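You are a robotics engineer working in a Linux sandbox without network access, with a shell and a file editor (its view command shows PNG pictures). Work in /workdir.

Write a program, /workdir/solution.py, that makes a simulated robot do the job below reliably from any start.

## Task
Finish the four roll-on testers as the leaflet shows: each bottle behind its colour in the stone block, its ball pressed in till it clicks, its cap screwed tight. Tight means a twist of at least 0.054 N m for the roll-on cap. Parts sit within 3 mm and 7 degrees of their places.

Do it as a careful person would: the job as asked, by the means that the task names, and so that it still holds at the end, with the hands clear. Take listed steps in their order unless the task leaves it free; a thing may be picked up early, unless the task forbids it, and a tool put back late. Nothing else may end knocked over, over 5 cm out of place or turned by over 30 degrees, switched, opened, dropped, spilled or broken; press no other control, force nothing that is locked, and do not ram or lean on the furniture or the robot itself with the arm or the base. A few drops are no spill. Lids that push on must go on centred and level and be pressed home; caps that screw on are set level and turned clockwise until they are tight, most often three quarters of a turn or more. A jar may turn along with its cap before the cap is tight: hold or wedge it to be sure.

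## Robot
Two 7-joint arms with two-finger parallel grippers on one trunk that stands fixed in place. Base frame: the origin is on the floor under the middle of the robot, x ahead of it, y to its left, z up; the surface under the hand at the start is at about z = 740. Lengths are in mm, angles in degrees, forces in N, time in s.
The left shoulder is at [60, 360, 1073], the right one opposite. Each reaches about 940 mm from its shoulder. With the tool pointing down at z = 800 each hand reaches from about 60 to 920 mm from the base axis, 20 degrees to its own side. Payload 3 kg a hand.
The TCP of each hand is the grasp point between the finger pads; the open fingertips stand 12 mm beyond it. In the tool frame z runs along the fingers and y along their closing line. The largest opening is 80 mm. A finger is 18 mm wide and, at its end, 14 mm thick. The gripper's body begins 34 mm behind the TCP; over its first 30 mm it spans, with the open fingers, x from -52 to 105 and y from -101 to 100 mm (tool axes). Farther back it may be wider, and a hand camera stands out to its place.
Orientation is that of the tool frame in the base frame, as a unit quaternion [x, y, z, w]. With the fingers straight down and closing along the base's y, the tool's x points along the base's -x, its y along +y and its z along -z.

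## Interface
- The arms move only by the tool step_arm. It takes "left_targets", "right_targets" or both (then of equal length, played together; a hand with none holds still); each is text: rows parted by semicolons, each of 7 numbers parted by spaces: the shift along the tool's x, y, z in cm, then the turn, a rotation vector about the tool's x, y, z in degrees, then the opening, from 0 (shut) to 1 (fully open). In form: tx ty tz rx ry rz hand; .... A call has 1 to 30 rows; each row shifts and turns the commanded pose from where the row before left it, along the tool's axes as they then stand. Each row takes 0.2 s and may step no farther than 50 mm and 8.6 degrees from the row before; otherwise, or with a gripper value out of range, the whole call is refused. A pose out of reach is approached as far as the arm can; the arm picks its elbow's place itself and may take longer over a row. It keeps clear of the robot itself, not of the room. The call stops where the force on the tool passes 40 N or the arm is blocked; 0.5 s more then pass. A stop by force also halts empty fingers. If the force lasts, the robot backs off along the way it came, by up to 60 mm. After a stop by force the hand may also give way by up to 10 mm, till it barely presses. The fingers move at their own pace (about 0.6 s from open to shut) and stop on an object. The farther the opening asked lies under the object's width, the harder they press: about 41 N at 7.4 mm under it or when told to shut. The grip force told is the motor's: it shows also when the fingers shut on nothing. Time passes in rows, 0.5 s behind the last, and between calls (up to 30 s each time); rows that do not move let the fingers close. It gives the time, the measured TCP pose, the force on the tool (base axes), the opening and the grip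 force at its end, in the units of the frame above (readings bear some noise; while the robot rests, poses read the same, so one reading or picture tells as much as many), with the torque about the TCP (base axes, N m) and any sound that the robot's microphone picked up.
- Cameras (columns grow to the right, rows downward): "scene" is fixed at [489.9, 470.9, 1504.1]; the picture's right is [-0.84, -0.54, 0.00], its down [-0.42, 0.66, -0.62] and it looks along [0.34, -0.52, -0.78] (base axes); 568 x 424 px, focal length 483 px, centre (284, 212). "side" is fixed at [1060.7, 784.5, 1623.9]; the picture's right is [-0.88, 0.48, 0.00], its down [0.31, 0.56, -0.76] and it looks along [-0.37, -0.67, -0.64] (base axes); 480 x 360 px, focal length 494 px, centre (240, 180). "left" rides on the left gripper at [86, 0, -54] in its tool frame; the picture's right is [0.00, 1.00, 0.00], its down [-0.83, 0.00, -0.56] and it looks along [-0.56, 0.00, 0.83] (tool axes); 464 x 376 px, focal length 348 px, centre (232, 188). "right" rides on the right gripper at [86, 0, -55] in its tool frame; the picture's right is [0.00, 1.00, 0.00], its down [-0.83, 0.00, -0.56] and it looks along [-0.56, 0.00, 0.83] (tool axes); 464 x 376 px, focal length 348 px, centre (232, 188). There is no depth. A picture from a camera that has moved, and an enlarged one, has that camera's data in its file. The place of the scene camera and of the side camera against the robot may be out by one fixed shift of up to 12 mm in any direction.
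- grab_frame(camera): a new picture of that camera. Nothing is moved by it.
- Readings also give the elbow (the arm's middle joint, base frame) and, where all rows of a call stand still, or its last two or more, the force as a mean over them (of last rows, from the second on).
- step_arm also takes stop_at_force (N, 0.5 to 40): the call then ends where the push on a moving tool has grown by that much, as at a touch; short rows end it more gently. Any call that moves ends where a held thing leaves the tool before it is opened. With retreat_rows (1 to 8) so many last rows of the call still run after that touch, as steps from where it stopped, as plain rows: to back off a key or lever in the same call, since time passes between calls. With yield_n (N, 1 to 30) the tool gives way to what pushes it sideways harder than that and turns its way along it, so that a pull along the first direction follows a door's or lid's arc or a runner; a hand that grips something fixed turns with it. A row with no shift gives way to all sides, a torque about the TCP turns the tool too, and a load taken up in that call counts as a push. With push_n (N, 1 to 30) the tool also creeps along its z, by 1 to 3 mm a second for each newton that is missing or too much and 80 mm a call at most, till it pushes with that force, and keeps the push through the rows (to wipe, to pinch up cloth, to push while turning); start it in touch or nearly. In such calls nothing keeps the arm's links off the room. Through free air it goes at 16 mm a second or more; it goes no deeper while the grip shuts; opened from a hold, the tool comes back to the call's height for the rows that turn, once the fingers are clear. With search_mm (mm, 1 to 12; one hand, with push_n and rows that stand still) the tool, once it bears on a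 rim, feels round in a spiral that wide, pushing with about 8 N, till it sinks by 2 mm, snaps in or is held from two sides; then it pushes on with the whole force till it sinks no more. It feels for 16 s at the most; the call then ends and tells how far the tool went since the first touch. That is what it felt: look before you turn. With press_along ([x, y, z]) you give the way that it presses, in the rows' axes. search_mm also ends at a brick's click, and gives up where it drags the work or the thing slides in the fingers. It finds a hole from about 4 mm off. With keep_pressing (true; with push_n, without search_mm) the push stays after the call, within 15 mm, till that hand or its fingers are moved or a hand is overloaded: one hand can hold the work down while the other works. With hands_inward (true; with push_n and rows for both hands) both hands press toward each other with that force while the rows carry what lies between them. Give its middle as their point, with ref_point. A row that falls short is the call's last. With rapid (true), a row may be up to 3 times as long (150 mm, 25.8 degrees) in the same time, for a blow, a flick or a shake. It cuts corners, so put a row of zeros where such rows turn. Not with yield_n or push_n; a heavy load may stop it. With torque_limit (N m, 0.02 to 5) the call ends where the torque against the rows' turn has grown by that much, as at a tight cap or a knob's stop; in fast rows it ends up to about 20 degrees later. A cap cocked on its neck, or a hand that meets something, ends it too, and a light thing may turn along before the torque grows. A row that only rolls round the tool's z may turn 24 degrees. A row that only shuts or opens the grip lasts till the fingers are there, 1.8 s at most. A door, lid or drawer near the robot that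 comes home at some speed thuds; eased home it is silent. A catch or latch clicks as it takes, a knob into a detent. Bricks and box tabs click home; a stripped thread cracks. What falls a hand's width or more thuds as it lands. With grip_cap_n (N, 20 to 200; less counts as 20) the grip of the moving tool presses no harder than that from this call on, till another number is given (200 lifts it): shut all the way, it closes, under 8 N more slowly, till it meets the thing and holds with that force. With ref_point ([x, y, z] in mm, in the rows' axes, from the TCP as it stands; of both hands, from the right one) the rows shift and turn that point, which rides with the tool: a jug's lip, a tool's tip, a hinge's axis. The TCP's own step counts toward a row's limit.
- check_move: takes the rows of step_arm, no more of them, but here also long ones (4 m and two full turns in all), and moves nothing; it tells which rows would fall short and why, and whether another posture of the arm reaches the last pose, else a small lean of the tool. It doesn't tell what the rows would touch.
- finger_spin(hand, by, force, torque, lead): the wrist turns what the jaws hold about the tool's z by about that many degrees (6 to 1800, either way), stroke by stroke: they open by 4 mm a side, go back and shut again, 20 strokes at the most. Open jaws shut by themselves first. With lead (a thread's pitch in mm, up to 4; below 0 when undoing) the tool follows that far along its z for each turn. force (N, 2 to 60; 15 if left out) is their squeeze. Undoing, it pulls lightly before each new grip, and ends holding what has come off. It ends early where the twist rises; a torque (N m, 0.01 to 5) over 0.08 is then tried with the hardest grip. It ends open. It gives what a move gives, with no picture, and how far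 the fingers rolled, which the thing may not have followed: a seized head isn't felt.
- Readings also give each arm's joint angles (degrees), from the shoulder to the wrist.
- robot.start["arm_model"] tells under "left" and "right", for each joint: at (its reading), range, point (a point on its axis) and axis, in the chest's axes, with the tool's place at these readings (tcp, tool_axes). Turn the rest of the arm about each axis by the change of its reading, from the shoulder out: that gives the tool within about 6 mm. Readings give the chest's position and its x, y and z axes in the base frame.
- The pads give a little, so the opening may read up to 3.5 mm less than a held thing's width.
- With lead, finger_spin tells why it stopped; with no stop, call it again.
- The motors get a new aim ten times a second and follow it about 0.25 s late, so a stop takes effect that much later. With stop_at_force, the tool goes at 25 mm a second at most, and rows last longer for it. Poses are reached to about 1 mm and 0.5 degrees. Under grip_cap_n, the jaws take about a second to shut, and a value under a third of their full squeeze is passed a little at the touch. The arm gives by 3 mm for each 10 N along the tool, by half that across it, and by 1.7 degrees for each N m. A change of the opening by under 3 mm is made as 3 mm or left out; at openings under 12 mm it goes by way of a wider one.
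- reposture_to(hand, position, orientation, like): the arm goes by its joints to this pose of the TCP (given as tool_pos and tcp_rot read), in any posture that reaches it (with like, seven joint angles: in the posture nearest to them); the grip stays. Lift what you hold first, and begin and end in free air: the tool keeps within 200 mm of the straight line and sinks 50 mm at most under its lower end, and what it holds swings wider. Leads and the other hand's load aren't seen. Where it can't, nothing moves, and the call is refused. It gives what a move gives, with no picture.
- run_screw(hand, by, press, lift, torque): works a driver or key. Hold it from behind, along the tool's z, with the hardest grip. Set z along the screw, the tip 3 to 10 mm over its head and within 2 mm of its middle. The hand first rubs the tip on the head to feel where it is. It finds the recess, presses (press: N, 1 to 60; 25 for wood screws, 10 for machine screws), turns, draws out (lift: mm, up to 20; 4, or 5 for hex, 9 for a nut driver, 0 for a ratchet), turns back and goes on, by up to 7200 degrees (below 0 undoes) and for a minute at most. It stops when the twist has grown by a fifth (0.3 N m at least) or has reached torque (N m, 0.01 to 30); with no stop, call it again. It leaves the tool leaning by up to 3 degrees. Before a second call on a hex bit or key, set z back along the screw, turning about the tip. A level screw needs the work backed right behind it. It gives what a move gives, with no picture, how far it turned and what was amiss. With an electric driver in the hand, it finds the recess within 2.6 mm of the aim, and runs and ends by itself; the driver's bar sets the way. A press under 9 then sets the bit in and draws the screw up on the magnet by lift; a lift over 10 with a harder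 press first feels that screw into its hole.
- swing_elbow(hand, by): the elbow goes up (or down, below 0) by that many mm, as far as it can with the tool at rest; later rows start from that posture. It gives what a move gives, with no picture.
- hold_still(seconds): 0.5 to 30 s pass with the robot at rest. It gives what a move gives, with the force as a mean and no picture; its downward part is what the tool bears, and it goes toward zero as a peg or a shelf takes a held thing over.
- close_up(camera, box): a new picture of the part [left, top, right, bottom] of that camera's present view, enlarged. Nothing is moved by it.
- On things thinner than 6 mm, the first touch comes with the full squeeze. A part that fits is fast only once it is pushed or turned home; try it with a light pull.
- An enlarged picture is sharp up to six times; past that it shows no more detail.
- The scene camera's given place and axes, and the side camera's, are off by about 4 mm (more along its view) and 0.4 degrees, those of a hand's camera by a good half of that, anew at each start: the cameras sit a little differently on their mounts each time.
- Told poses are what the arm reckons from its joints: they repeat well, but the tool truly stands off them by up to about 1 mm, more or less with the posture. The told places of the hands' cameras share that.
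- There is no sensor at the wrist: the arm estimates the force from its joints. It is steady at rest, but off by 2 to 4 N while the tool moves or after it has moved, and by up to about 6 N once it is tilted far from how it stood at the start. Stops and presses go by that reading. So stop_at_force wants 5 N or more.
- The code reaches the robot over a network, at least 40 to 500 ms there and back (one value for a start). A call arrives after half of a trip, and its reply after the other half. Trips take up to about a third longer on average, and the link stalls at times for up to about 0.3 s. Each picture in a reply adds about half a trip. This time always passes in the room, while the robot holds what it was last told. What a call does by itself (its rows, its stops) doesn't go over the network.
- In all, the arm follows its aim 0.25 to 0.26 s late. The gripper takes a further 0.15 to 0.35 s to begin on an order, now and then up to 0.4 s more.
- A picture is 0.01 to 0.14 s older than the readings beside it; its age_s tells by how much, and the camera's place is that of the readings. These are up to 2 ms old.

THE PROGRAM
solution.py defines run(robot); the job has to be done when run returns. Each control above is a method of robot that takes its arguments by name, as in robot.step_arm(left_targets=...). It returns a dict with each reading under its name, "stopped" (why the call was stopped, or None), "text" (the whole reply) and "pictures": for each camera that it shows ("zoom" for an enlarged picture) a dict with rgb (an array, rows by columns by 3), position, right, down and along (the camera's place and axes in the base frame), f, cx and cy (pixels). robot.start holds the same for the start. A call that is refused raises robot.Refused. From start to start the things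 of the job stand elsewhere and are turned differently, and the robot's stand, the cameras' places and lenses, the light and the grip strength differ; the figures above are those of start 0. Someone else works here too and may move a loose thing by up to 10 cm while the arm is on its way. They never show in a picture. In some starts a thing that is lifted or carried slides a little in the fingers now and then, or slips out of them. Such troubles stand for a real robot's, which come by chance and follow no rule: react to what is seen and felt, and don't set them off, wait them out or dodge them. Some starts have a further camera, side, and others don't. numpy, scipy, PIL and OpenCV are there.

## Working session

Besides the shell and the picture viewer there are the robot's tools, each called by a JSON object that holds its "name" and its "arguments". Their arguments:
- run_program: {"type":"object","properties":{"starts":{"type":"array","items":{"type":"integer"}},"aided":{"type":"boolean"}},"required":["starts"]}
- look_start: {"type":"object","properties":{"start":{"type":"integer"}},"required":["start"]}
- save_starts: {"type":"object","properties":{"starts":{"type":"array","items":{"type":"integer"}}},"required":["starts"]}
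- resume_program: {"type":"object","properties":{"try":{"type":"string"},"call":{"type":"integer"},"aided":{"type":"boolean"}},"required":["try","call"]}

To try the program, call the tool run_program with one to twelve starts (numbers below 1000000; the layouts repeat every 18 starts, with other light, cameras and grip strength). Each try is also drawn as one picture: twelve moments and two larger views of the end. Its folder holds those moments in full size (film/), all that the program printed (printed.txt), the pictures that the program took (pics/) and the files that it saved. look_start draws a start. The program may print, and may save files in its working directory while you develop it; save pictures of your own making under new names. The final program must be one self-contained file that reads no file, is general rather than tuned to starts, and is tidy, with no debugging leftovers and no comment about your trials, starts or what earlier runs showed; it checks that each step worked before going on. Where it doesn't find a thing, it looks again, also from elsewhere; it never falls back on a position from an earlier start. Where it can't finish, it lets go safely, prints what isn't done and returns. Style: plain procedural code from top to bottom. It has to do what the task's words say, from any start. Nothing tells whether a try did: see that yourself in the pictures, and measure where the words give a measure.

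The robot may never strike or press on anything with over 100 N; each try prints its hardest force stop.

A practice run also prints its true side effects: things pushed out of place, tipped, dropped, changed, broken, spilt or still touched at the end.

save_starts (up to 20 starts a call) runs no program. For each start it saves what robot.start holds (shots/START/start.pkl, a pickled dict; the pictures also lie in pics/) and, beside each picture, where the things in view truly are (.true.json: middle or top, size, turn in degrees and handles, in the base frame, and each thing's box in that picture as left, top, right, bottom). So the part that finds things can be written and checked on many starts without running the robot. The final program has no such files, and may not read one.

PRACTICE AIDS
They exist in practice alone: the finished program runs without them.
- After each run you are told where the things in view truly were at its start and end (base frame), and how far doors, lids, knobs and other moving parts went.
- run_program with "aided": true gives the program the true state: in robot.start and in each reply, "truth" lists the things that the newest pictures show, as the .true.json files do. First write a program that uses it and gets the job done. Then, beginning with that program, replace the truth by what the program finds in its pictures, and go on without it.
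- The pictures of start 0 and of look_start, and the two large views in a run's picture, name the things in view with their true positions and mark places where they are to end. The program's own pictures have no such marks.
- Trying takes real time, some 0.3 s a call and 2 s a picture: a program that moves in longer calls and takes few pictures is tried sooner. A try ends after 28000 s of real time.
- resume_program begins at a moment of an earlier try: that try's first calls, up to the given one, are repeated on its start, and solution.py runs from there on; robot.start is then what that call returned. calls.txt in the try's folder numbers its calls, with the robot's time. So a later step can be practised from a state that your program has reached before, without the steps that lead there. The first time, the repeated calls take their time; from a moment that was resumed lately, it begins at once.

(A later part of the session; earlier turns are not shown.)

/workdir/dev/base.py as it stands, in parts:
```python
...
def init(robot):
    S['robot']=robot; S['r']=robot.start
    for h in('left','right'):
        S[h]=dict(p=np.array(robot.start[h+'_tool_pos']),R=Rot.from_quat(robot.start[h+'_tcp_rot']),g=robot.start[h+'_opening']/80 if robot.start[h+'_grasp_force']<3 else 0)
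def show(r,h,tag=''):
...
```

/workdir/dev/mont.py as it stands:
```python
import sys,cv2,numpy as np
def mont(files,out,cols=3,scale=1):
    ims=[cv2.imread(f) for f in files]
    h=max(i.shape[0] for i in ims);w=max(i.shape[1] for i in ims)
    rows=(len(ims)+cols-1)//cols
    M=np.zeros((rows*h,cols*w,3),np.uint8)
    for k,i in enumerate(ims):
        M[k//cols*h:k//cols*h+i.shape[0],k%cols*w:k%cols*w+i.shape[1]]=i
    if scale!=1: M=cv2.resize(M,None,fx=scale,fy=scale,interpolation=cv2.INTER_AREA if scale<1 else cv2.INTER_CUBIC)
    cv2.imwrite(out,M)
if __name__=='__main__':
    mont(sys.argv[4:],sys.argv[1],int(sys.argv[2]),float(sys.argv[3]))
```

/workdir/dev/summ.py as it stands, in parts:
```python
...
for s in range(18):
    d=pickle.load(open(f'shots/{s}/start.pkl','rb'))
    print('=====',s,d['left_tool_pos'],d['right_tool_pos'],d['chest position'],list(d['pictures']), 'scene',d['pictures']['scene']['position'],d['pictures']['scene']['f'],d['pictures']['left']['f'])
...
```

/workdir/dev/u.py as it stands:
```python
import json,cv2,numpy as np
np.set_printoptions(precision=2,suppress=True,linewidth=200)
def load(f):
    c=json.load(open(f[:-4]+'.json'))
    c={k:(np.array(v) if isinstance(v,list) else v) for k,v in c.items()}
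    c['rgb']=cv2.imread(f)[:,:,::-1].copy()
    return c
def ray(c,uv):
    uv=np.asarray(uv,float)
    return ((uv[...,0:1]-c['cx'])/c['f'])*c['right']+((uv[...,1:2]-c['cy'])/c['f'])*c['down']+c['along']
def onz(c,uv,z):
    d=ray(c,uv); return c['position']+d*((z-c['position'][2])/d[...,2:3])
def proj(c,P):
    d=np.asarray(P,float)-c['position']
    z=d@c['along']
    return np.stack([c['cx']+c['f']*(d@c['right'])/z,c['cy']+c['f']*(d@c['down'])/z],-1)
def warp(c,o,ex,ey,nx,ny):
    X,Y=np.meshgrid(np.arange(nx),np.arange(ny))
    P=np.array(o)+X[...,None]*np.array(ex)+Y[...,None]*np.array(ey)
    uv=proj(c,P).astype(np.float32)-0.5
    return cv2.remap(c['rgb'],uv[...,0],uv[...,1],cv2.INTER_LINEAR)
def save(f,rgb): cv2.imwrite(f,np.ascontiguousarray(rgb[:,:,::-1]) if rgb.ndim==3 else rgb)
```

{"name": "run_program", "arguments": {"starts": [0,14,5], "aided": true}}

```text
start 0: the program ran to its end; ended at 65 s after 50 calls; force stops 0; side effects: none; picture: runs/011_start0/film.png
truly, at the start (base frame, mm): stone tester block middle [747.0, -18.0, 754.0], turned 163.0 degrees; lavender roll-on bottle middle [591.0, 225.0, 775.0], turned -124.0 degrees; mint roll-on bottle middle [668.0, 86.0, 775.0], turned 167.0 degrees; calendula roll-on bottle middle [820.0, 174.0, 775.0], turned -43.0 degrees; rose roll-on bottle middle [677.0, 146.0, 775.0], turned -85.0 degrees; roller ball middle [794.0, -127.0, 765.0], turned -95.0 degrees; roll-on cap middle [729.0, -119.0, 754.0], turned -89.0 degrees; roller ball middle [790.0, -172.0, 765.0], turned -95.0 degrees; roll-on cap middle [715.0, -171.0, 754.0], turned -114.0 degrees; roller ball middle [786.0, -217.0, 765.0], turned -95.0 degrees; roll-on cap middle [602.0, 21.0, 750.0], turned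 -34.0 degrees; roller ball middle [783.0, -262.0, 765.0], turned -95.0 degrees; roll-on cap middle [575.0, -85.0, 750.0], turned -116.0 degrees; roller ball holder middle [788.0, -194.0, 751.0], turned -95.0 degrees
truly, at the end (base frame, mm): stone tester block middle [747.0, -18.0, 754.0], turned 163.0 degrees; lavender roll-on bottle middle [591.0, 225.0, 775.0], turned -124.0 degrees; mint roll-on bottle middle [668.0, 86.0, 775.0], turned 167.0 degrees; calendula roll-on bottle middle [820.0, 174.0, 775.0], turned -43.0 degrees; rose roll-on bottle middle [677.0, 146.0, 775.0], turned -85.0 degrees; roller ball middle [794.0, -127.0, 765.0], turned -95.0 degrees; roll-on cap middle [729.0, -119.0, 754.0], turned -89.0 degrees; roller ball middle [790.0, -172.0, 765.0], turned -95.0 degrees; roll-on cap middle [715.0, -171.0, 754.0], turned -114.0 degrees; roller ball middle [786.0, -217.0, 765.0], turned -95.0 degrees; roll-on cap middle [602.0, 21.0, 750.0], turned -34.0 degrees; roller ball middle [783.0, -262.0, 765.0], turned -95.0 degrees; roll-on cap middle [575.0, -85.0, 750.0], turned -116.0 degrees

start 14: the program crashed; ended at 0 s after 1 calls; force stops 0; side effects: none; picture: runs/011_start14/film.png
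truly, at the start (base frame, mm): stone tester block middle [739.0, 43.0, 754.0], turned 168.0 degrees; lavender roll-on bottle middle [539.0, 129.0, 775.0], turned 157.0 degrees; mint roll-on bottle middle [733.0, 148.0, 775.0], turned -115.0 degrees; calendula roll-on bottle middle [737.0, 190.0, 775.0], turned -68.0 degrees; rose roll-on bottle middle [709.0, 246.0, 775.0], turned -77.0 degrees; roller ball middle [810.0, -201.0, 765.0], turned -101.0 degrees; roll-on cap middle [722.0, -73.0, 750.0], turned -36.0 degrees; roller ball middle [802.0, -246.0, 765.0], turned -101.0 degrees; roll-on cap middle [795.0, -128.0, 754.0], turned -68.0 degrees; roller ball middle [793.0, -290.0, 765.0], turned -101.0 degrees; roll-on cap middle [597.0, -61.0, 754.0], turned -78.0 degrees; roller ball middle [784.0, -334.0, 765.0], turned -101.0 degrees; roll-on cap middle [602.0, -115.0, 754.0], turned -113.0 degrees; roller ball holder middle [797.0, -268.0, 751.0], turned -101.0 degrees; nettle dropper bottle middle [696.0, 511.0, 791.0], turned -112.0 degrees; ginger pill bottle middle [762.0, 511.0, 775.0], turned -79.0 degrees
truly, at the end (base frame, mm): stone tester block middle [739.0, 43.0, 754.0], turned 168.0 degrees; lavender roll-on bottle middle [539.0, 129.0, 775.0], turned 157.0 degrees; mint roll-on bottle middle [733.0, 148.0, 775.0], turned -115.0 degrees; calendula roll-on bottle middle [737.0, 190.0, 775.0], turned -68.0 degrees; rose roll-on bottle middle [709.0, 246.0, 775.0], turned -77.0 degrees; roller ball middle [810.0, -201.0, 765.0], turned -101.0 degrees; roll-on cap middle [722.0, -73.0, 750.0], turned -36.0 degrees; roller ball middle [802.0, -246.0, 765.0], turned -101.0 degrees; roll-on cap middle [795.0, -128.0, 754.0], turned -68.0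 degrees; roller ball middle [793.0, -290.0, 765.0], turned -101.0 degrees; roll-on cap middle [597.0, -61.0, 754.0], turned -78.0 degrees; roller ball middle [784.0, -334.0, 765.0], turned -101.0 degrees; roll-on cap middle [602.0, -115.0, 754.0], turned -113.0 degrees; roller ball holder middle [797.0, -268.0, 751.0], turned -101.0 degrees; nettle dropper bottle middle [696.0, 511.0, 791.0], turned -112.0 degrees; ginger pill bottle middle [762.0, 511.0, 775.0], turned -79.0 degrees
Traceback (most recent call last):
  File "solution.py", line 75, in run
    q(h,[460,190*s,1080],tool(0),still=1)
    ~^^^^^^^^^^^^^^^^^^^^^^^^^^^^^^^^^^^^
  File "solution.py", line 58, in q
    return go(h,*a,**k)
  File "solution.py", line 34, in go
    r=S['robot'].step_arm(**{h+'_targets':';'.join(rows[i:i+30])},**kw)
Refused: 1.0012 is not a number from 0 to 1

start 5: the program ran to its end; ended at 64 s after 50 calls; force stops 0; side effects: none; picture: runs/011_start5/film.png
truly, at the start (base frame, mm): stone tester block middle [572.0, 31.0, 754.0], turned 159.0 degrees; lavender roll-on bottle middle [535.0, 312.0, 775.0], turned -154.0 degrees; mint roll-on bottle middle [666.0, 190.0, 775.0], turned 96.0 degrees; calendula roll-on bottle middle [635.0, 150.0, 775.0], turned -78.0 degrees; rose roll-on bottle middle [752.0, 156.0, 775.0], turned -51.0 degrees; roller ball middle [781.0, -8.0, 765.0], turned -93.0 degrees; roll-on cap middle [720.0, 14.0, 754.0], turned -95.0 degrees; roller ball middle [779.0, -53.0, 765.0], turned -93.0 degrees; roll-on cap middle [672.0, -165.0, 754.0], turned -120.0 degrees; roller ball middle [777.0, -98.0, 765.0], turned -93.0 degrees; roll-on cap middle [540.0, -125.0, 754.0], turned -84.0 degrees; roller ball middle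 [775.0, -143.0, 765.0], turned -93.0 degrees; roll-on cap middle [705.0, -245.0, 750.0], turned 160.0 degrees
truly, at the end (base frame, mm): stone tester block middle [572.0, 31.0, 754.0], turned 159.0 degrees; lavender roll-on bottle middle [535.0, 312.0, 775.0], turned -154.0 degrees; mint roll-on bottle middle [666.0, 190.0, 775.0], turned 96.0 degrees; calendula roll-on bottle middle [635.0, 150.0, 775.0], turned -78.0 degrees; rose roll-on bottle middle [752.0, 156.0, 775.0], turned -51.0 degrees; roller ball middle [781.0, -8.0, 765.0], turned -93.0 degrees; roll-on cap middle [720.0, 14.0, 754.0], turned -95.0 degrees; roller ball middle [779.0, -53.0, 765.0], turned -93.0 degrees; roll-on cap middle [672.0, -165.0, 754.0], turned -120.0 degrees; roller ball middle [777.0, -98.0, 765.0], turned -93.0 degrees; roll-on cap middle [540.0, -125.0, 754.0], turned -84.0 degrees; roller ball middle [775.0, -143.0, 765.0], turned -93.0 degrees; roll-on cap middle [705.0, -245.0, 750.0], turned 160.0 degrees; hawthorn spray bottle middle [596.0, 627.0, 786.0], turned -68.0 degrees; yarrow dropper bottle middle [662.0, 627.0, 791.0], turned -90.0 degrees; juniper spray bottle middle [728.0, 561.0, 786.0], turned -101.0 degrees
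```

```bash
cd /workdir; ls runs; ls runs/011_start0
```

```text
002_start3
003_start3
004_start3
005_start3
006_start3
007_start3
008_start3
009_start3
010_start9
011_start0
011_start14
011_start5
calls.txt
data.pkl
film
film.png
pics
printed.txt
solution.py
```

```bash
cd /workdir; sed -i "s|g=robot.start\[h+'_opening'\]/80 if|g=min(1,robot.start[h+'_opening']/80) if|" dev/base.py; cat dev/base.py dev/d1.py > solution.py; cat > dev/t.py <<'E'
import sys,pickle; sys.path.insert(0,'dev')
from u import *
d=pickle.load(open(sys.argv[1]+'/data.pkl','rb'))
ims=[e['pic']['rgb'] for e in d['log']]
while len(ims)%5: ims.append(ims[0]*0)
save('view/a.png',cv2.resize(np.vstack([np.hstack(ims[i:i+5]) for i in range(0,len(ims),5)]),None,fx=.8,fy=.8,interpolation=cv2.INTER_AREA))
E
python3 dev/t.py runs/011_start0
```

```text
(no output)
```

View /workdir/view/a.png

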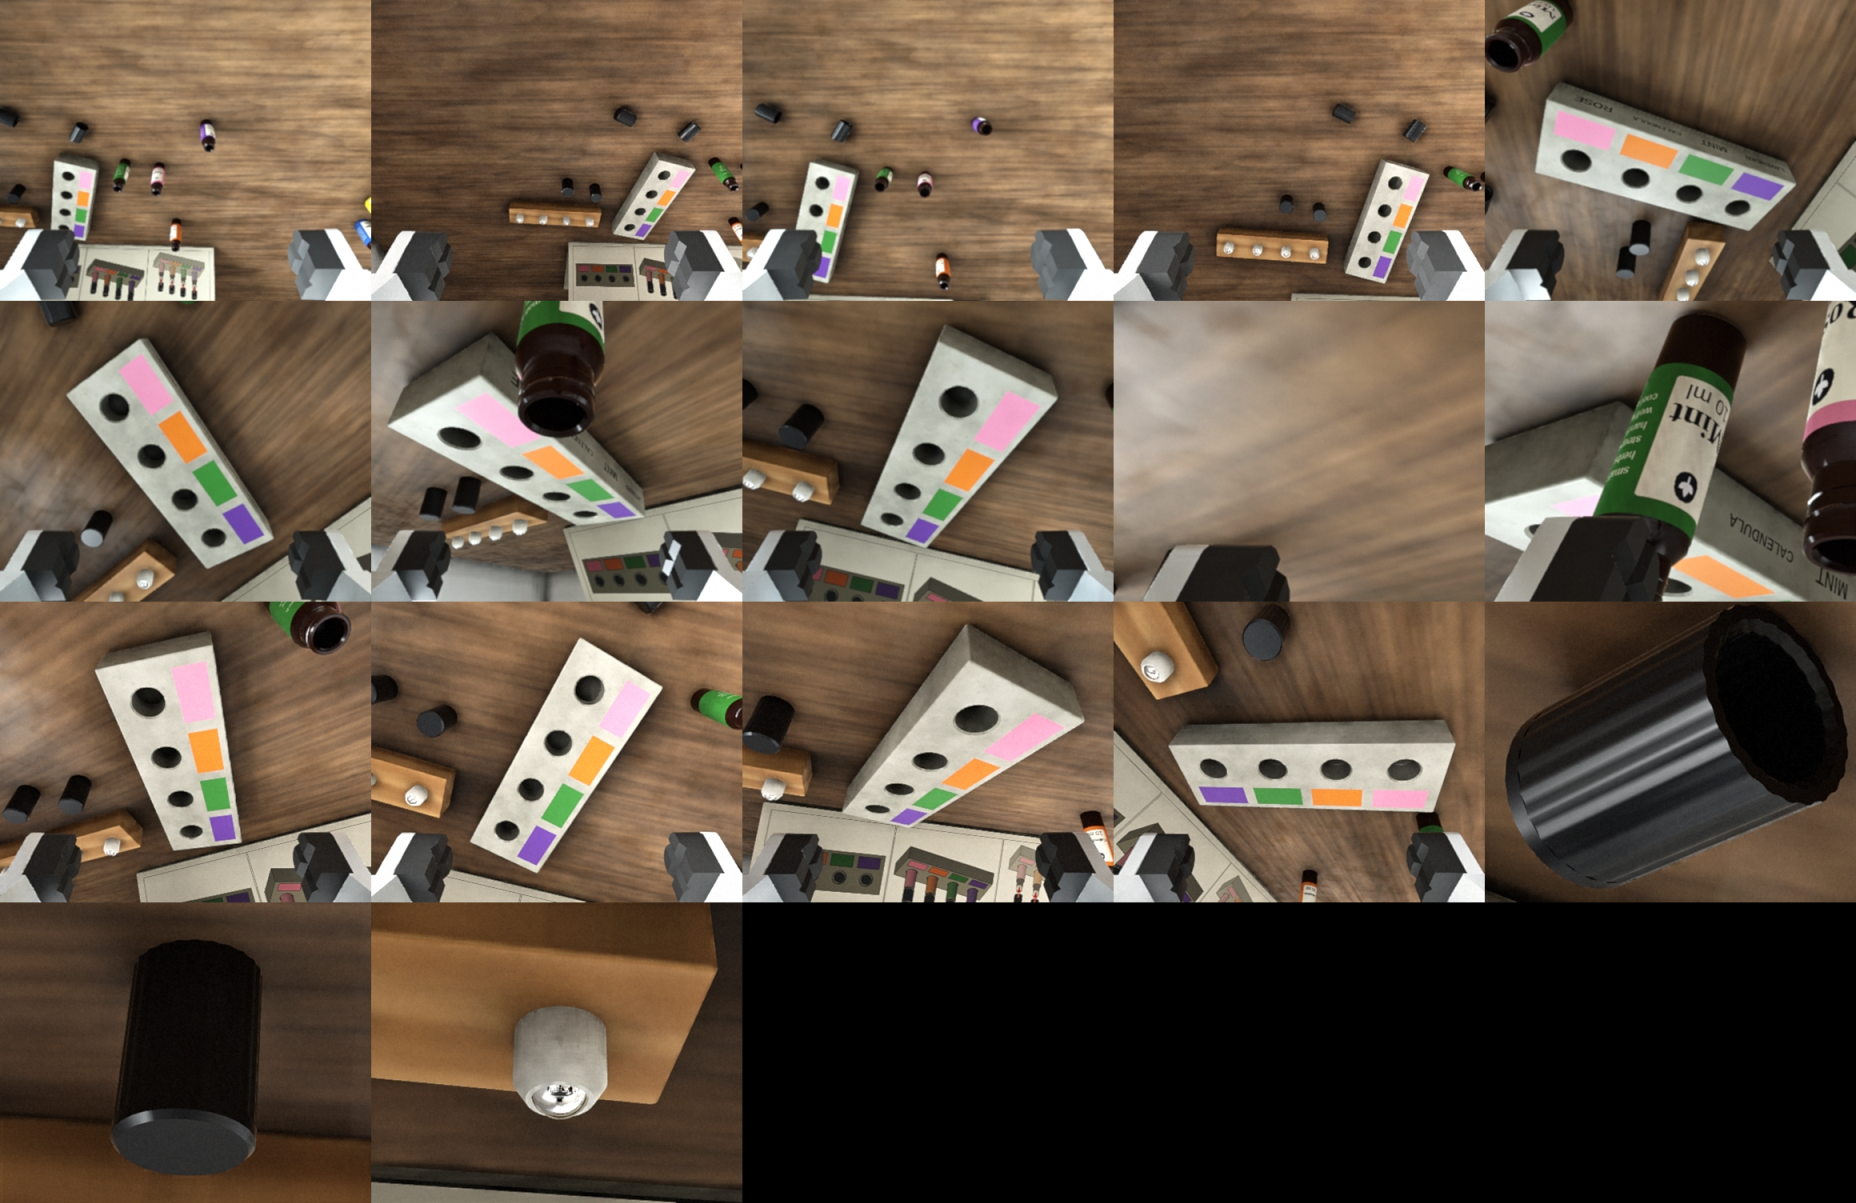

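```bash
cd /workdir; mkdir -p src; cat > dev/cal0.py <<'E'
import sys,pickle; sys.path.insert(0,'dev')
import numpy as np, cv2
from scipy.spatial.transform import Rotation
from u import save
np.set_printoptions(precision=2,suppress=True,linewidth=200)
def mkview(p):
    v=dict(told_pos=np.array(p['position']),told_axes=np.array([p['right'],p['down'],p['along']]),f=p['f'],c=np.array([p['cx'],p['cy']]),rgb=p['rgb'])
    u,_,vt=np.linalg.svd(v['told_axes']); v['told_axes']=u@vt
    v['log']=np.log(cv2.GaussianBlur(p['rgb'].astype(np.float32),(0,0),0.7)+25)
    return corr(v,np.zeros(6))
def corr(v,d):
    return dict(v,pos=v['told_pos']+d[:3]@v['told_axes'],axes=Rotation.from_rotvec(np.radians(d[3:])).as_matrix()@v['told_axes'])
def project(v,P):
    d=(P-v['pos'])@v['axes'].T
    return v['c']+v['f']*d[...,:2]/d[...,2:]
def sample(img,uv):
    s=uv.shape[:-1]; m=(uv.reshape(-1,s[-1],2)-0.5).astype(np.float32)
    return cv2.remap(img,m,None,cv2.INTER_LINEAR,borderMode=cv2.BORDER_REPLICATE).reshape(*s,-1)
def edges(v,P,T,reach):
    uv=project(v,P); t=project(v,P+0.05*T)-uv; t/=np.linalg.norm(t,axis=1,keepdims=True); n=t[:,::-1]*[1,-1]
    st=np.arange(-reach-1.5,reach+1.6,0.5)
    pr=sum(sample(v['log'],uv[:,None]+n[:,None]*st[:,None]+k*t[:,None]) for k in(-1,0,1))/3
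    g=np.linalg.norm(pr[:,4:]-pr[:,:-4],axis=2); st=st[2:-2]
    i=np.argmax(g[:,1:-1],1)+1; r=np.arange(len(i)); a,b,c=g[r,i-1],g[r,i],g[r,i+1]
    off=st[i]+0.25*(a-c)/np.minimum(a-2*b+c,-1e-6)
    H,W=v['rgb'].shape[:2]
    ok=(b>=a)&(b>=c)&(b>0.1)&(uv>4).all(1)&(uv<[W-4,H-4]).all(1)
    return uv+n*off[:,None],n,ok*np.minimum(b/0.3,1)
def block_model(q):
    pitch,py,pw,ph,hy,hr,hz=q
    P=[];T=[]
    for k in range(4):
        x0=(k-1.5)*pitch
        for s in(-1,1):
            for a in np.linspace(-.85,.85,9): P.append([x0+a*pw/2,py+s*ph/2,0]);T.append([1,0,0])
            for a in np.linspace(-.75,.75,6): P.append([x0+s*pw/2,py+a*ph/2,0]);T.append([0,1,0])
        for a in np.linspace(0,2*np.pi,20,endpoint=False):
            P.append([x0+hr*np.cos(a),hy+hr*np.sin(a),hz]);T.append([-np.sin(a),np.cos(a),0])
    return np.array(P),np.array(T)
def place(P,b,vec=False):
    R=Rotation.from_euler('z',b[3],degrees=True).as_matrix()
    return P@R.T+(0 if vec else b[:3])
from scipy.optimize import least_squares
def calib(V,B,free=False):
    q0=np.array([46,-19.5,38,20,10,10.3,-1.])
    x0=np.r_[B['centre'][:2],768,B['yaw'],np.zeros(6),q0]; x=x0.copy()
    sig=np.r_[5,5,2,3,3,3,3,.4,.4,.4,[1e-3,1,1,1,1e-3,1,1] if free else [1e-3]*7]
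    for reach in(12,8,5,3,2,2):
        P,T=block_model(x[10:]); obs=[edges(corr(v,x[4:10]),place(P,x),place(T,x,1),reach) for v in V]
        def res(x):
            P,T=block_model(x[10:]); Pw=place(P,x)
            return np.concatenate([((project(corr(v,x[4:10]),Pw)-e)*n).sum(1)*w for v,(e,n,w) in zip(V,obs)]+[(x-x0)/sig*0.3])
        s=least_squares(res,x,loss='soft_l1',f_scale=reach/4,x_scale=sig); x=s.x
    r=s.fun[:-17].reshape(len(V),-1)
    return x,np.sqrt((r**2).mean(1))
if __name__=='__main__':
  for run in sys.argv[1:]:
    d=pickle.load(open(run+'/data.pkl','rb')); B=[t for t in d['things'] if 'block' in t['name']][0]
    print(run,B['centre'],B['yaw'])
    for h in('left','right'):
        V=[mkview(e['pic']) for e in d['log'] if e['tag']=='cal' and e['hand']==h]
        x,r=calib(V,B,True); print(h,x[:4],x[4:10],x[10:],r)
E
python3 dev/cal0.py runs/011_start0 runs/011_start5
```

```text
runs/011_start0 [747.0, -18.0, 754.0] 163.0
left [745.92 -18.07 769.03 163.54] [-0.96 -0.34 -0.17  0.15 -0.45  0.15] [ 46.   -21.81  37.18  24.67  10.     9.86  -0.89] [0.38 0.42 0.59 0.43]
right [747.06 -17.66 768.36 162.45] [ 1.59 -0.82  1.22  0.35  0.45 -0.94] [ 46.   -21.71  37.25  24.56  10.    10.06  -1.04] [0.31 0.19 0.41 0.26]
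runs/011_start5 [572.0, 31.0, 754.0] 159.0
left [571.11  30.87 768.34 159.14] [-1.06 -0.92 -4.37  0.44  0.14  0.04] [ 46.   -21.73  37.4   24.87  10.    10.13  -0.89] [0.24 0.23 0.38 0.35]
right [572.88  31.   768.25 158.36] [ 0.09 -0.48 -3.85 -0.34  0.34 -0.6 ] [ 46.   -21.45  37.59  24.35  10.    10.28  -1.04] [0.22 0.23 0.29 0.24]
```

{"name": "save_starts", "arguments": {"starts": [18,19,20,21,22,23,24,25,26,27,28,29,30,31,32,33,34,35]}}

```text
shots/18: start.pkl, pics/000_scene.true.json, pics/000_right.true.json, pics/000_left.true.json, pics/000_side.true.json
shots/19: start.pkl, pics/000_scene.true.json, pics/000_right.true.json, pics/000_left.true.json, pics/000_side.true.json
shots/20: start.pkl, pics/000_scene.true.json, pics/000_right.true.json, pics/000_left.true.json, pics/000_side.true.json
shots/21: start.pkl, pics/000_scene.true.json, pics/000_right.true.json, pics/000_left.true.json, pics/000_side.true.json
shots/22: start.pkl, pics/000_scene.true.json, pics/000_right.true.json, pics/000_left.true.json, pics/000_side.true.json
shots/23: start.pkl, pics/000_scene.true.json, pics/000_right.true.json, pics/000_left.true.json, pics/000_side.true.json
shots/24: start.pkl, pics/000_scene.true.json, pics/000_right.true.json, pics/000_left.true.json, pics/000_side.true.json
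shots/25: start.pkl, pics/000_scene.true.json, pics/000_right.true.json, pics/000_left.true.json, pics/000_side.true.json
shots/26: start.pkl, pics/000_scene.true.json, pics/000_right.true.json, pics/000_left.true.json, pics/000_side.true.json
shots/27: start.pkl, pics/000_scene.true.json, pics/000_right.true.json, pics/000_left.true.json, pics/000_side.true.json
shots/28: start.pkl, pics/000_scene.true.json, pics/000_right.true.json, pics/000_left.true.json, pics/000_side.true.json
shots/29: start.pkl, pics/000_scene.true.json, pics/000_right.true.json, pics/000_left.true.json, pics/000_side.true.json
shots/30: start.pkl, pics/000_scene.true.json, pics/000_right.true.json, pics/000_left.true.json, pics/000_side.true.json
shots/31: start.pkl, pics/000_scene.true.json, pics/000_right.true.json, pics/000_left.true.json, pics/000_side.true.json
shots/32: start.pkl, pics/000_scene.true.json, pics/000_right.true.json, pics/000_left.true.json, pics/000_side.true.json
shots/33: start.pkl, pics/000_scene.true.json, pics/000_right.true.json, pics/000_left.true.json, pics/000_side.true.json
shots/34: start.pkl, pics/000_scene.true.json, pics/000_right.true.json, pics/000_left.true.json, pics/000_side.true.json
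shots/35: start.pkl, pics/000_scene.true.json, pics/000_right.true.json, pics/000_left.true.json, pics/000_side.true.json
```

```bash
cd /workdir; python3 dev/mont.py view/a.png 6 0.66 $(for s in 18 19 20 21 22 23 24 25 26 27 28 29; do echo shots/$s/pics/000_right.png shots/$s/pics/000_left.png; done); python3 - <<'E'
import json,glob
for s in (0,18,1,19,14,32):
    th={}
    for f in glob.glob(f'shots/{s}/pics/*.true.json'):
        for t in json.load(open(f))['things']: th[(t['name'],tuple(t['centre']))]=t
    print(s,[(k[1],th[k]['yaw']) for k in sorted(th) if 'block' in k[0] or 'leaflet' in k[0] or 'rose roll' in k[0]])
E
```

```text
0 [((677.0, 146.0, 775.0), -85.0), ((747.0, -18.0, 754.0), 163.0)]
18 [((677.0, 146.0, 775.0), -85.0), ((747.0, -18.0, 754.0), 163.0)]
1 [((827.0, 85.0, 873.0), -90.0), ((630.0, 212.0, 775.0), -50.0), ((611.0, 34.0, 754.0), 65.0)]
19 [((827.0, 85.0, 873.0), -90.0), ((630.0, 212.0, 775.0), -50.0), ((611.0, 34.0, 754.0), 65.0)]
14 [((709.0, 246.0, 775.0), -77.0), ((739.0, 43.0, 754.0), 168.0)]
32 [((709.0, 246.0, 775.0), -78.0), ((739.0, 42.0, 754.0), 168.0)]
```

View /workdir/view/a.png

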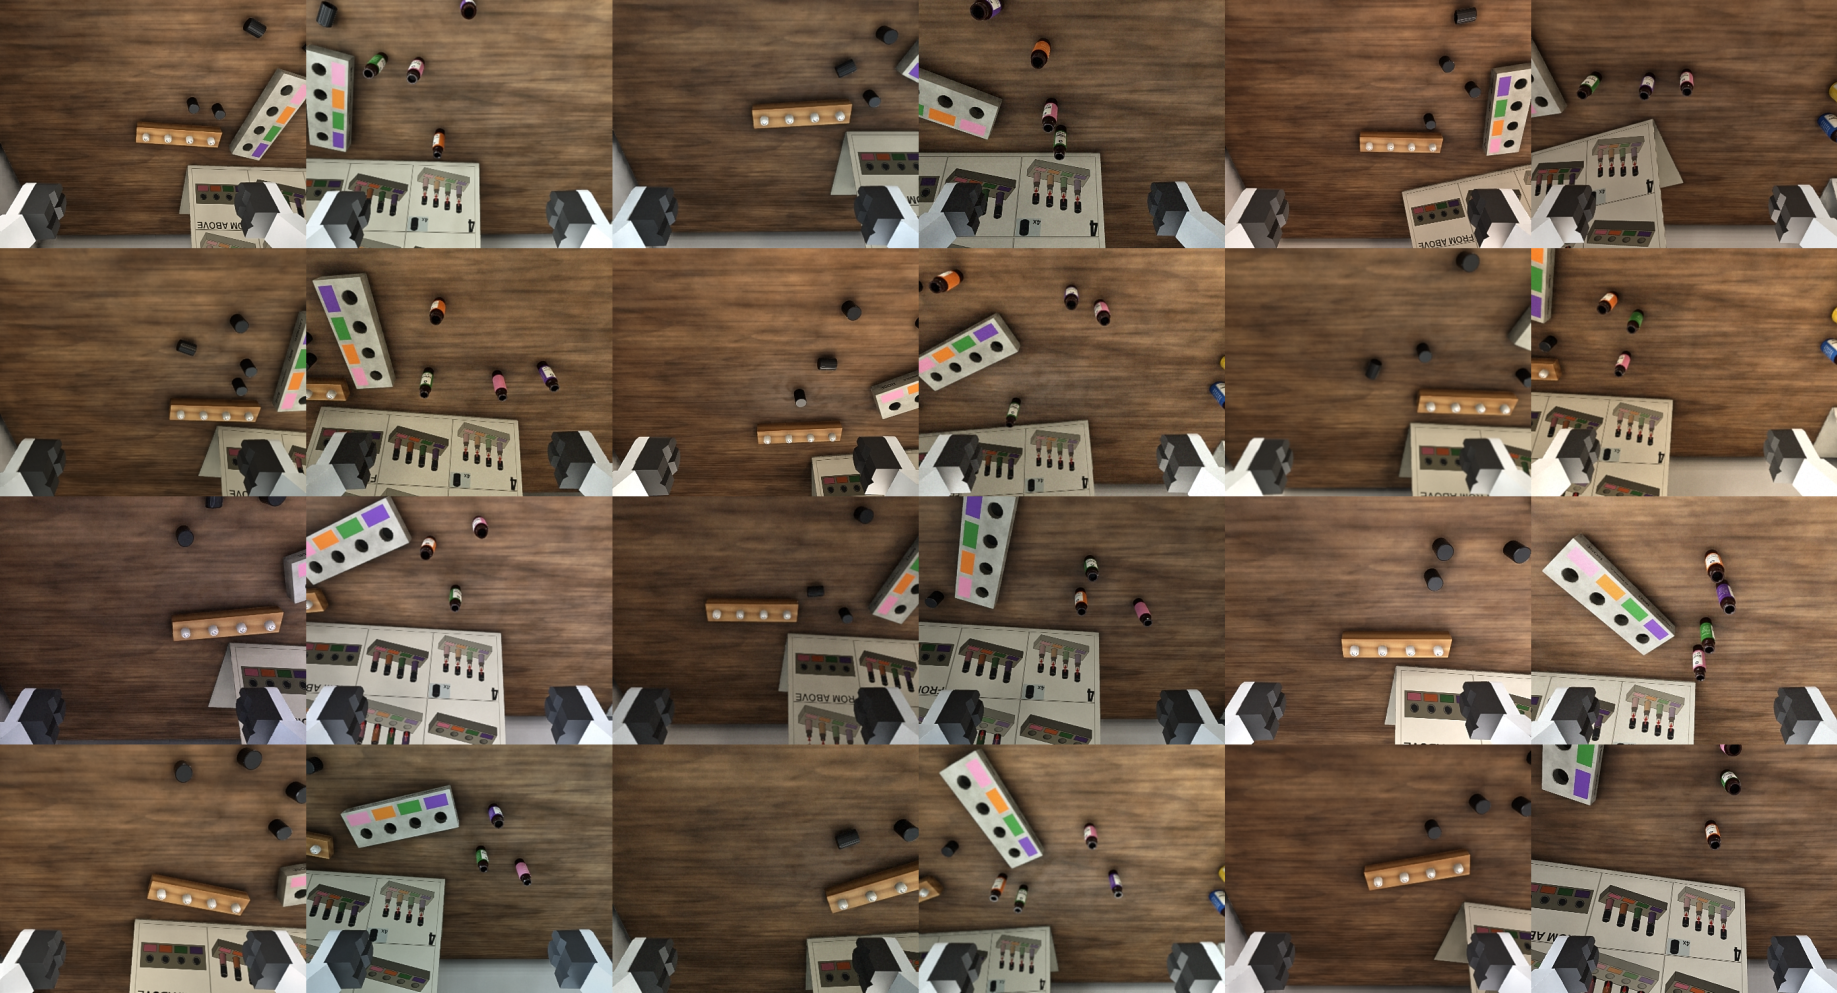

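```bash
cd /workdir; cat > dev/stat.py <<'E'
import sys,pickle,json,glob; sys.path.insert(0,'dev')
from cal0 import *
def truth(s):
    th={}
    for ss in (s%18,s%18+18):
      for f in glob.glob(f'shots/{ss}/pics/*.true.json'):
        for t in json.load(open(f))['things']:
            if not any(t['name']==k[0] and np.linalg.norm(np.subtract(t['centre'],k[1]))<5 for k in th): th[(t['name'],tuple(t['centre']))]=t
    return list(th.values())
def feat(v):
    L=np.log(cv2.GaussianBlur(v['rgb'].astype(np.float32),(0,0),0.7)+8)
    F=np.dstack([L.mean(2),L[...,0]-L[...,1],L[...,1]-L[...,2]])
    med=np.median(F[:250].reshape(-1,3),0)
    wood=((np.abs(F-med)<[.6,.08,.1]).all(2)).astype(np.float32)
    bg=(cv2.GaussianBlur(F*wood[...,None],(0,0),25)+1e-3*med)/(cv2.GaussianBlur(wood,(0,0),25)[...,None]+1e-3)
    return (F-bg).astype(np.float32),med
if __name__=='__main__':
  C={}
  def add(k,F,v,P):
    uv=project(v,np.array(P,float).reshape(-1,3)); ok=(uv>5).all(1)&(uv[:,0]<459)&(uv[:,1]<265)
    if ok.any(): C.setdefault(k,[]).extend(sample(F,uv[ok][None])[0])
  meds=[]
  for s in range(36):
    d=pickle.load(open(f'shots/{s}/start.pkl','rb')); T=truth(s)
    for h in('left','right'):
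        v=mkview(d['pictures'][h]); F,med=feat(v); meds.append(med)
        for t in T:
            c=np.array(t['centre']); n=t['name']
            if 'block' in n:
                b=np.r_[c[:2],768,t['yaw']]
                for k,nm in enumerate(('purple','green','orange','pink')): add('p'+nm,F,v,place(np.array([[(k-1.5)*46+e,-19.5,0] for e in(-8,0,8)]),b))
                add('stone',F,v,place(np.array([[x,27,0] for x in(-46,0,46)]+[[x,8,0] for x in(-46,0,46)]),b))
                add('hole',F,v,place(np.array([[x,10,0] for x in(-69,-23,23,69)]),b))
            elif 'holder' in n: add('holder',F,v,place(np.array([[x,y,0] for x in(-45,0,45) for y in(-8,8)]),np.r_[c[:2],762,t['yaw']]))
            elif n=='roller ball': add('ball',F,v,c+[0,0,4])
            elif 'roll-on cap' in n: add('cap',F,v,[c+[0,0,z] for z in(-4,0,4,8)])
            elif 'roll-on bottle' in n:
                to=v['pos']-c; az=np.degrees(np.arctan2(to[1],to[0])); rel=(az-(t['yaw']-90)+180)%360-180
                if np.hypot(*to[:2])>150:
                    u=np.r_[to[:2]/np.hypot(*to[:2]),0]*10
                    if abs(rel)>110: add('l'+n[:4],F,v,[c+u+[0,0,z] for z in(-8,0,8)])
                    if abs(rel)<20: add('field',F,v,[c+u+[0,0,z] for z in(-8,0,8)])
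                    add('glass',F,v,[c+[0,0,31],c+u+[0,0,-28]])
            elif 'leaflet' in n: add('leaf',F,v,place(np.array([[x,-90,8] for x in(-150,-50,50,150)]),np.r_[c[:2],740,t['yaw']]))
        g=np.random.rand(30,3)*[300,60,0]+[450,350 if h=='left' else -420,740]; add('wood',F,v,g)
  print('med',np.percentile(meds,[0,10,50,90,100],axis=0).T)
  for k,a in C.items():
    a=np.array(a); print('%8s %4d'%(k,len(a)),*np.percentile(a,[3,15,50,85,97],axis=0).T)
E
python3 dev/stat.py
```

```text
med [[4.11 4.25 4.44 4.7  4.91]
 [0.14 0.21 0.26 0.3  0.34]
 [0.18 0.24 0.28 0.34 0.37]]
 porange  120 [0.33 0.4  0.54 0.64 0.68] [0.05 0.15 0.26 0.31 0.34] [0.44 0.52 0.59 0.63 0.67]
   ppink  115 [0.69 0.87 0.98 1.05 1.13] [-0.07 -0.01  0.11  0.18  0.2 ] [-0.49 -0.47 -0.43 -0.4  -0.36]
   stone  203 [0.67 0.77 0.89 0.98 1.06] [-0.26 -0.25 -0.24 -0.22 -0.2 ] [-0.22 -0.21 -0.19 -0.17 -0.16]
    hole  136 [-1.35 -1.15 -0.94 -0.62 -0.4 ] [-0.27 -0.24 -0.2  -0.17 -0.15] [-0.2  -0.16 -0.12 -0.08 -0.05]
   glass  165 [-2.38 -2.1  -1.73 -0.88  0.07] [-0.25 -0.19  0.02  0.28  0.54] [-0.4  -0.3  -0.22  0.03  0.16]
   field   75 [0.37 0.53 0.71 0.95 1.05] [-0.23 -0.23 -0.2  -0.16 -0.07] [-0.26 -0.22 -0.16 -0.11 -0.1 ]
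     cap  483 [-1.7  -1.45 -0.45 -0.22  0.01] [-0.29 -0.27 -0.25 -0.16 -0.08] [-0.32 -0.29 -0.27 -0.2  -0.15]
    wood 1592 [-0.18 -0.1   0.01  0.1   0.18] [-0.02 -0.01 -0.    0.01  0.03] [-0.03 -0.02 -0.    0.02  0.03]
    ball  133 [0.61 0.88 1.07 1.2  1.27] [-0.28 -0.26 -0.24 -0.22 -0.21] [-0.29 -0.27 -0.24 -0.22 -0.2 ]
  holder  200 [0.42 0.5  0.64 0.72 0.78] [-0.05 -0.02  0.    0.04  0.06] [0.04 0.09 0.12 0.15 0.17]
 ppurple   90 [0.42 0.45 0.51 0.61 0.65] [0.14 0.15 0.16 0.17 0.19] [-1.09 -1.07 -1.02 -0.95 -0.91]
  pgreen  102 [0.14 0.17 0.25 0.33 0.4 ] [-0.97 -0.96 -0.91 -0.84 -0.79] [0.38 0.4  0.45 0.49 0.51]
    leaf   94 [0.54 0.65 0.75 0.84 0.89] [-0.23 -0.22 -0.21 -0.19 -0.17] [-0.2  -0.17 -0.15 -0.12 -0.09]
   lrose   18 [0.38 0.46 0.52 0.59 0.7 ] [0.22 0.25 0.29 0.33 0.35] [-0.47 -0.46 -0.45 -0.41 -0.4 ]
   lmint    6 [-0.56 -0.49 -0.39 -0.09 -0.  ] [-0.97 -0.95 -0.85 -0.71 -0.64] [0.33 0.41 0.53 0.62 0.64]
   llave    6 [-0.22 -0.15 -0.01  0.15  0.21] [0.25 0.25 0.28 0.3  0.3 ] [-1.17 -1.15 -1.12 -1.09 -1.08]
```

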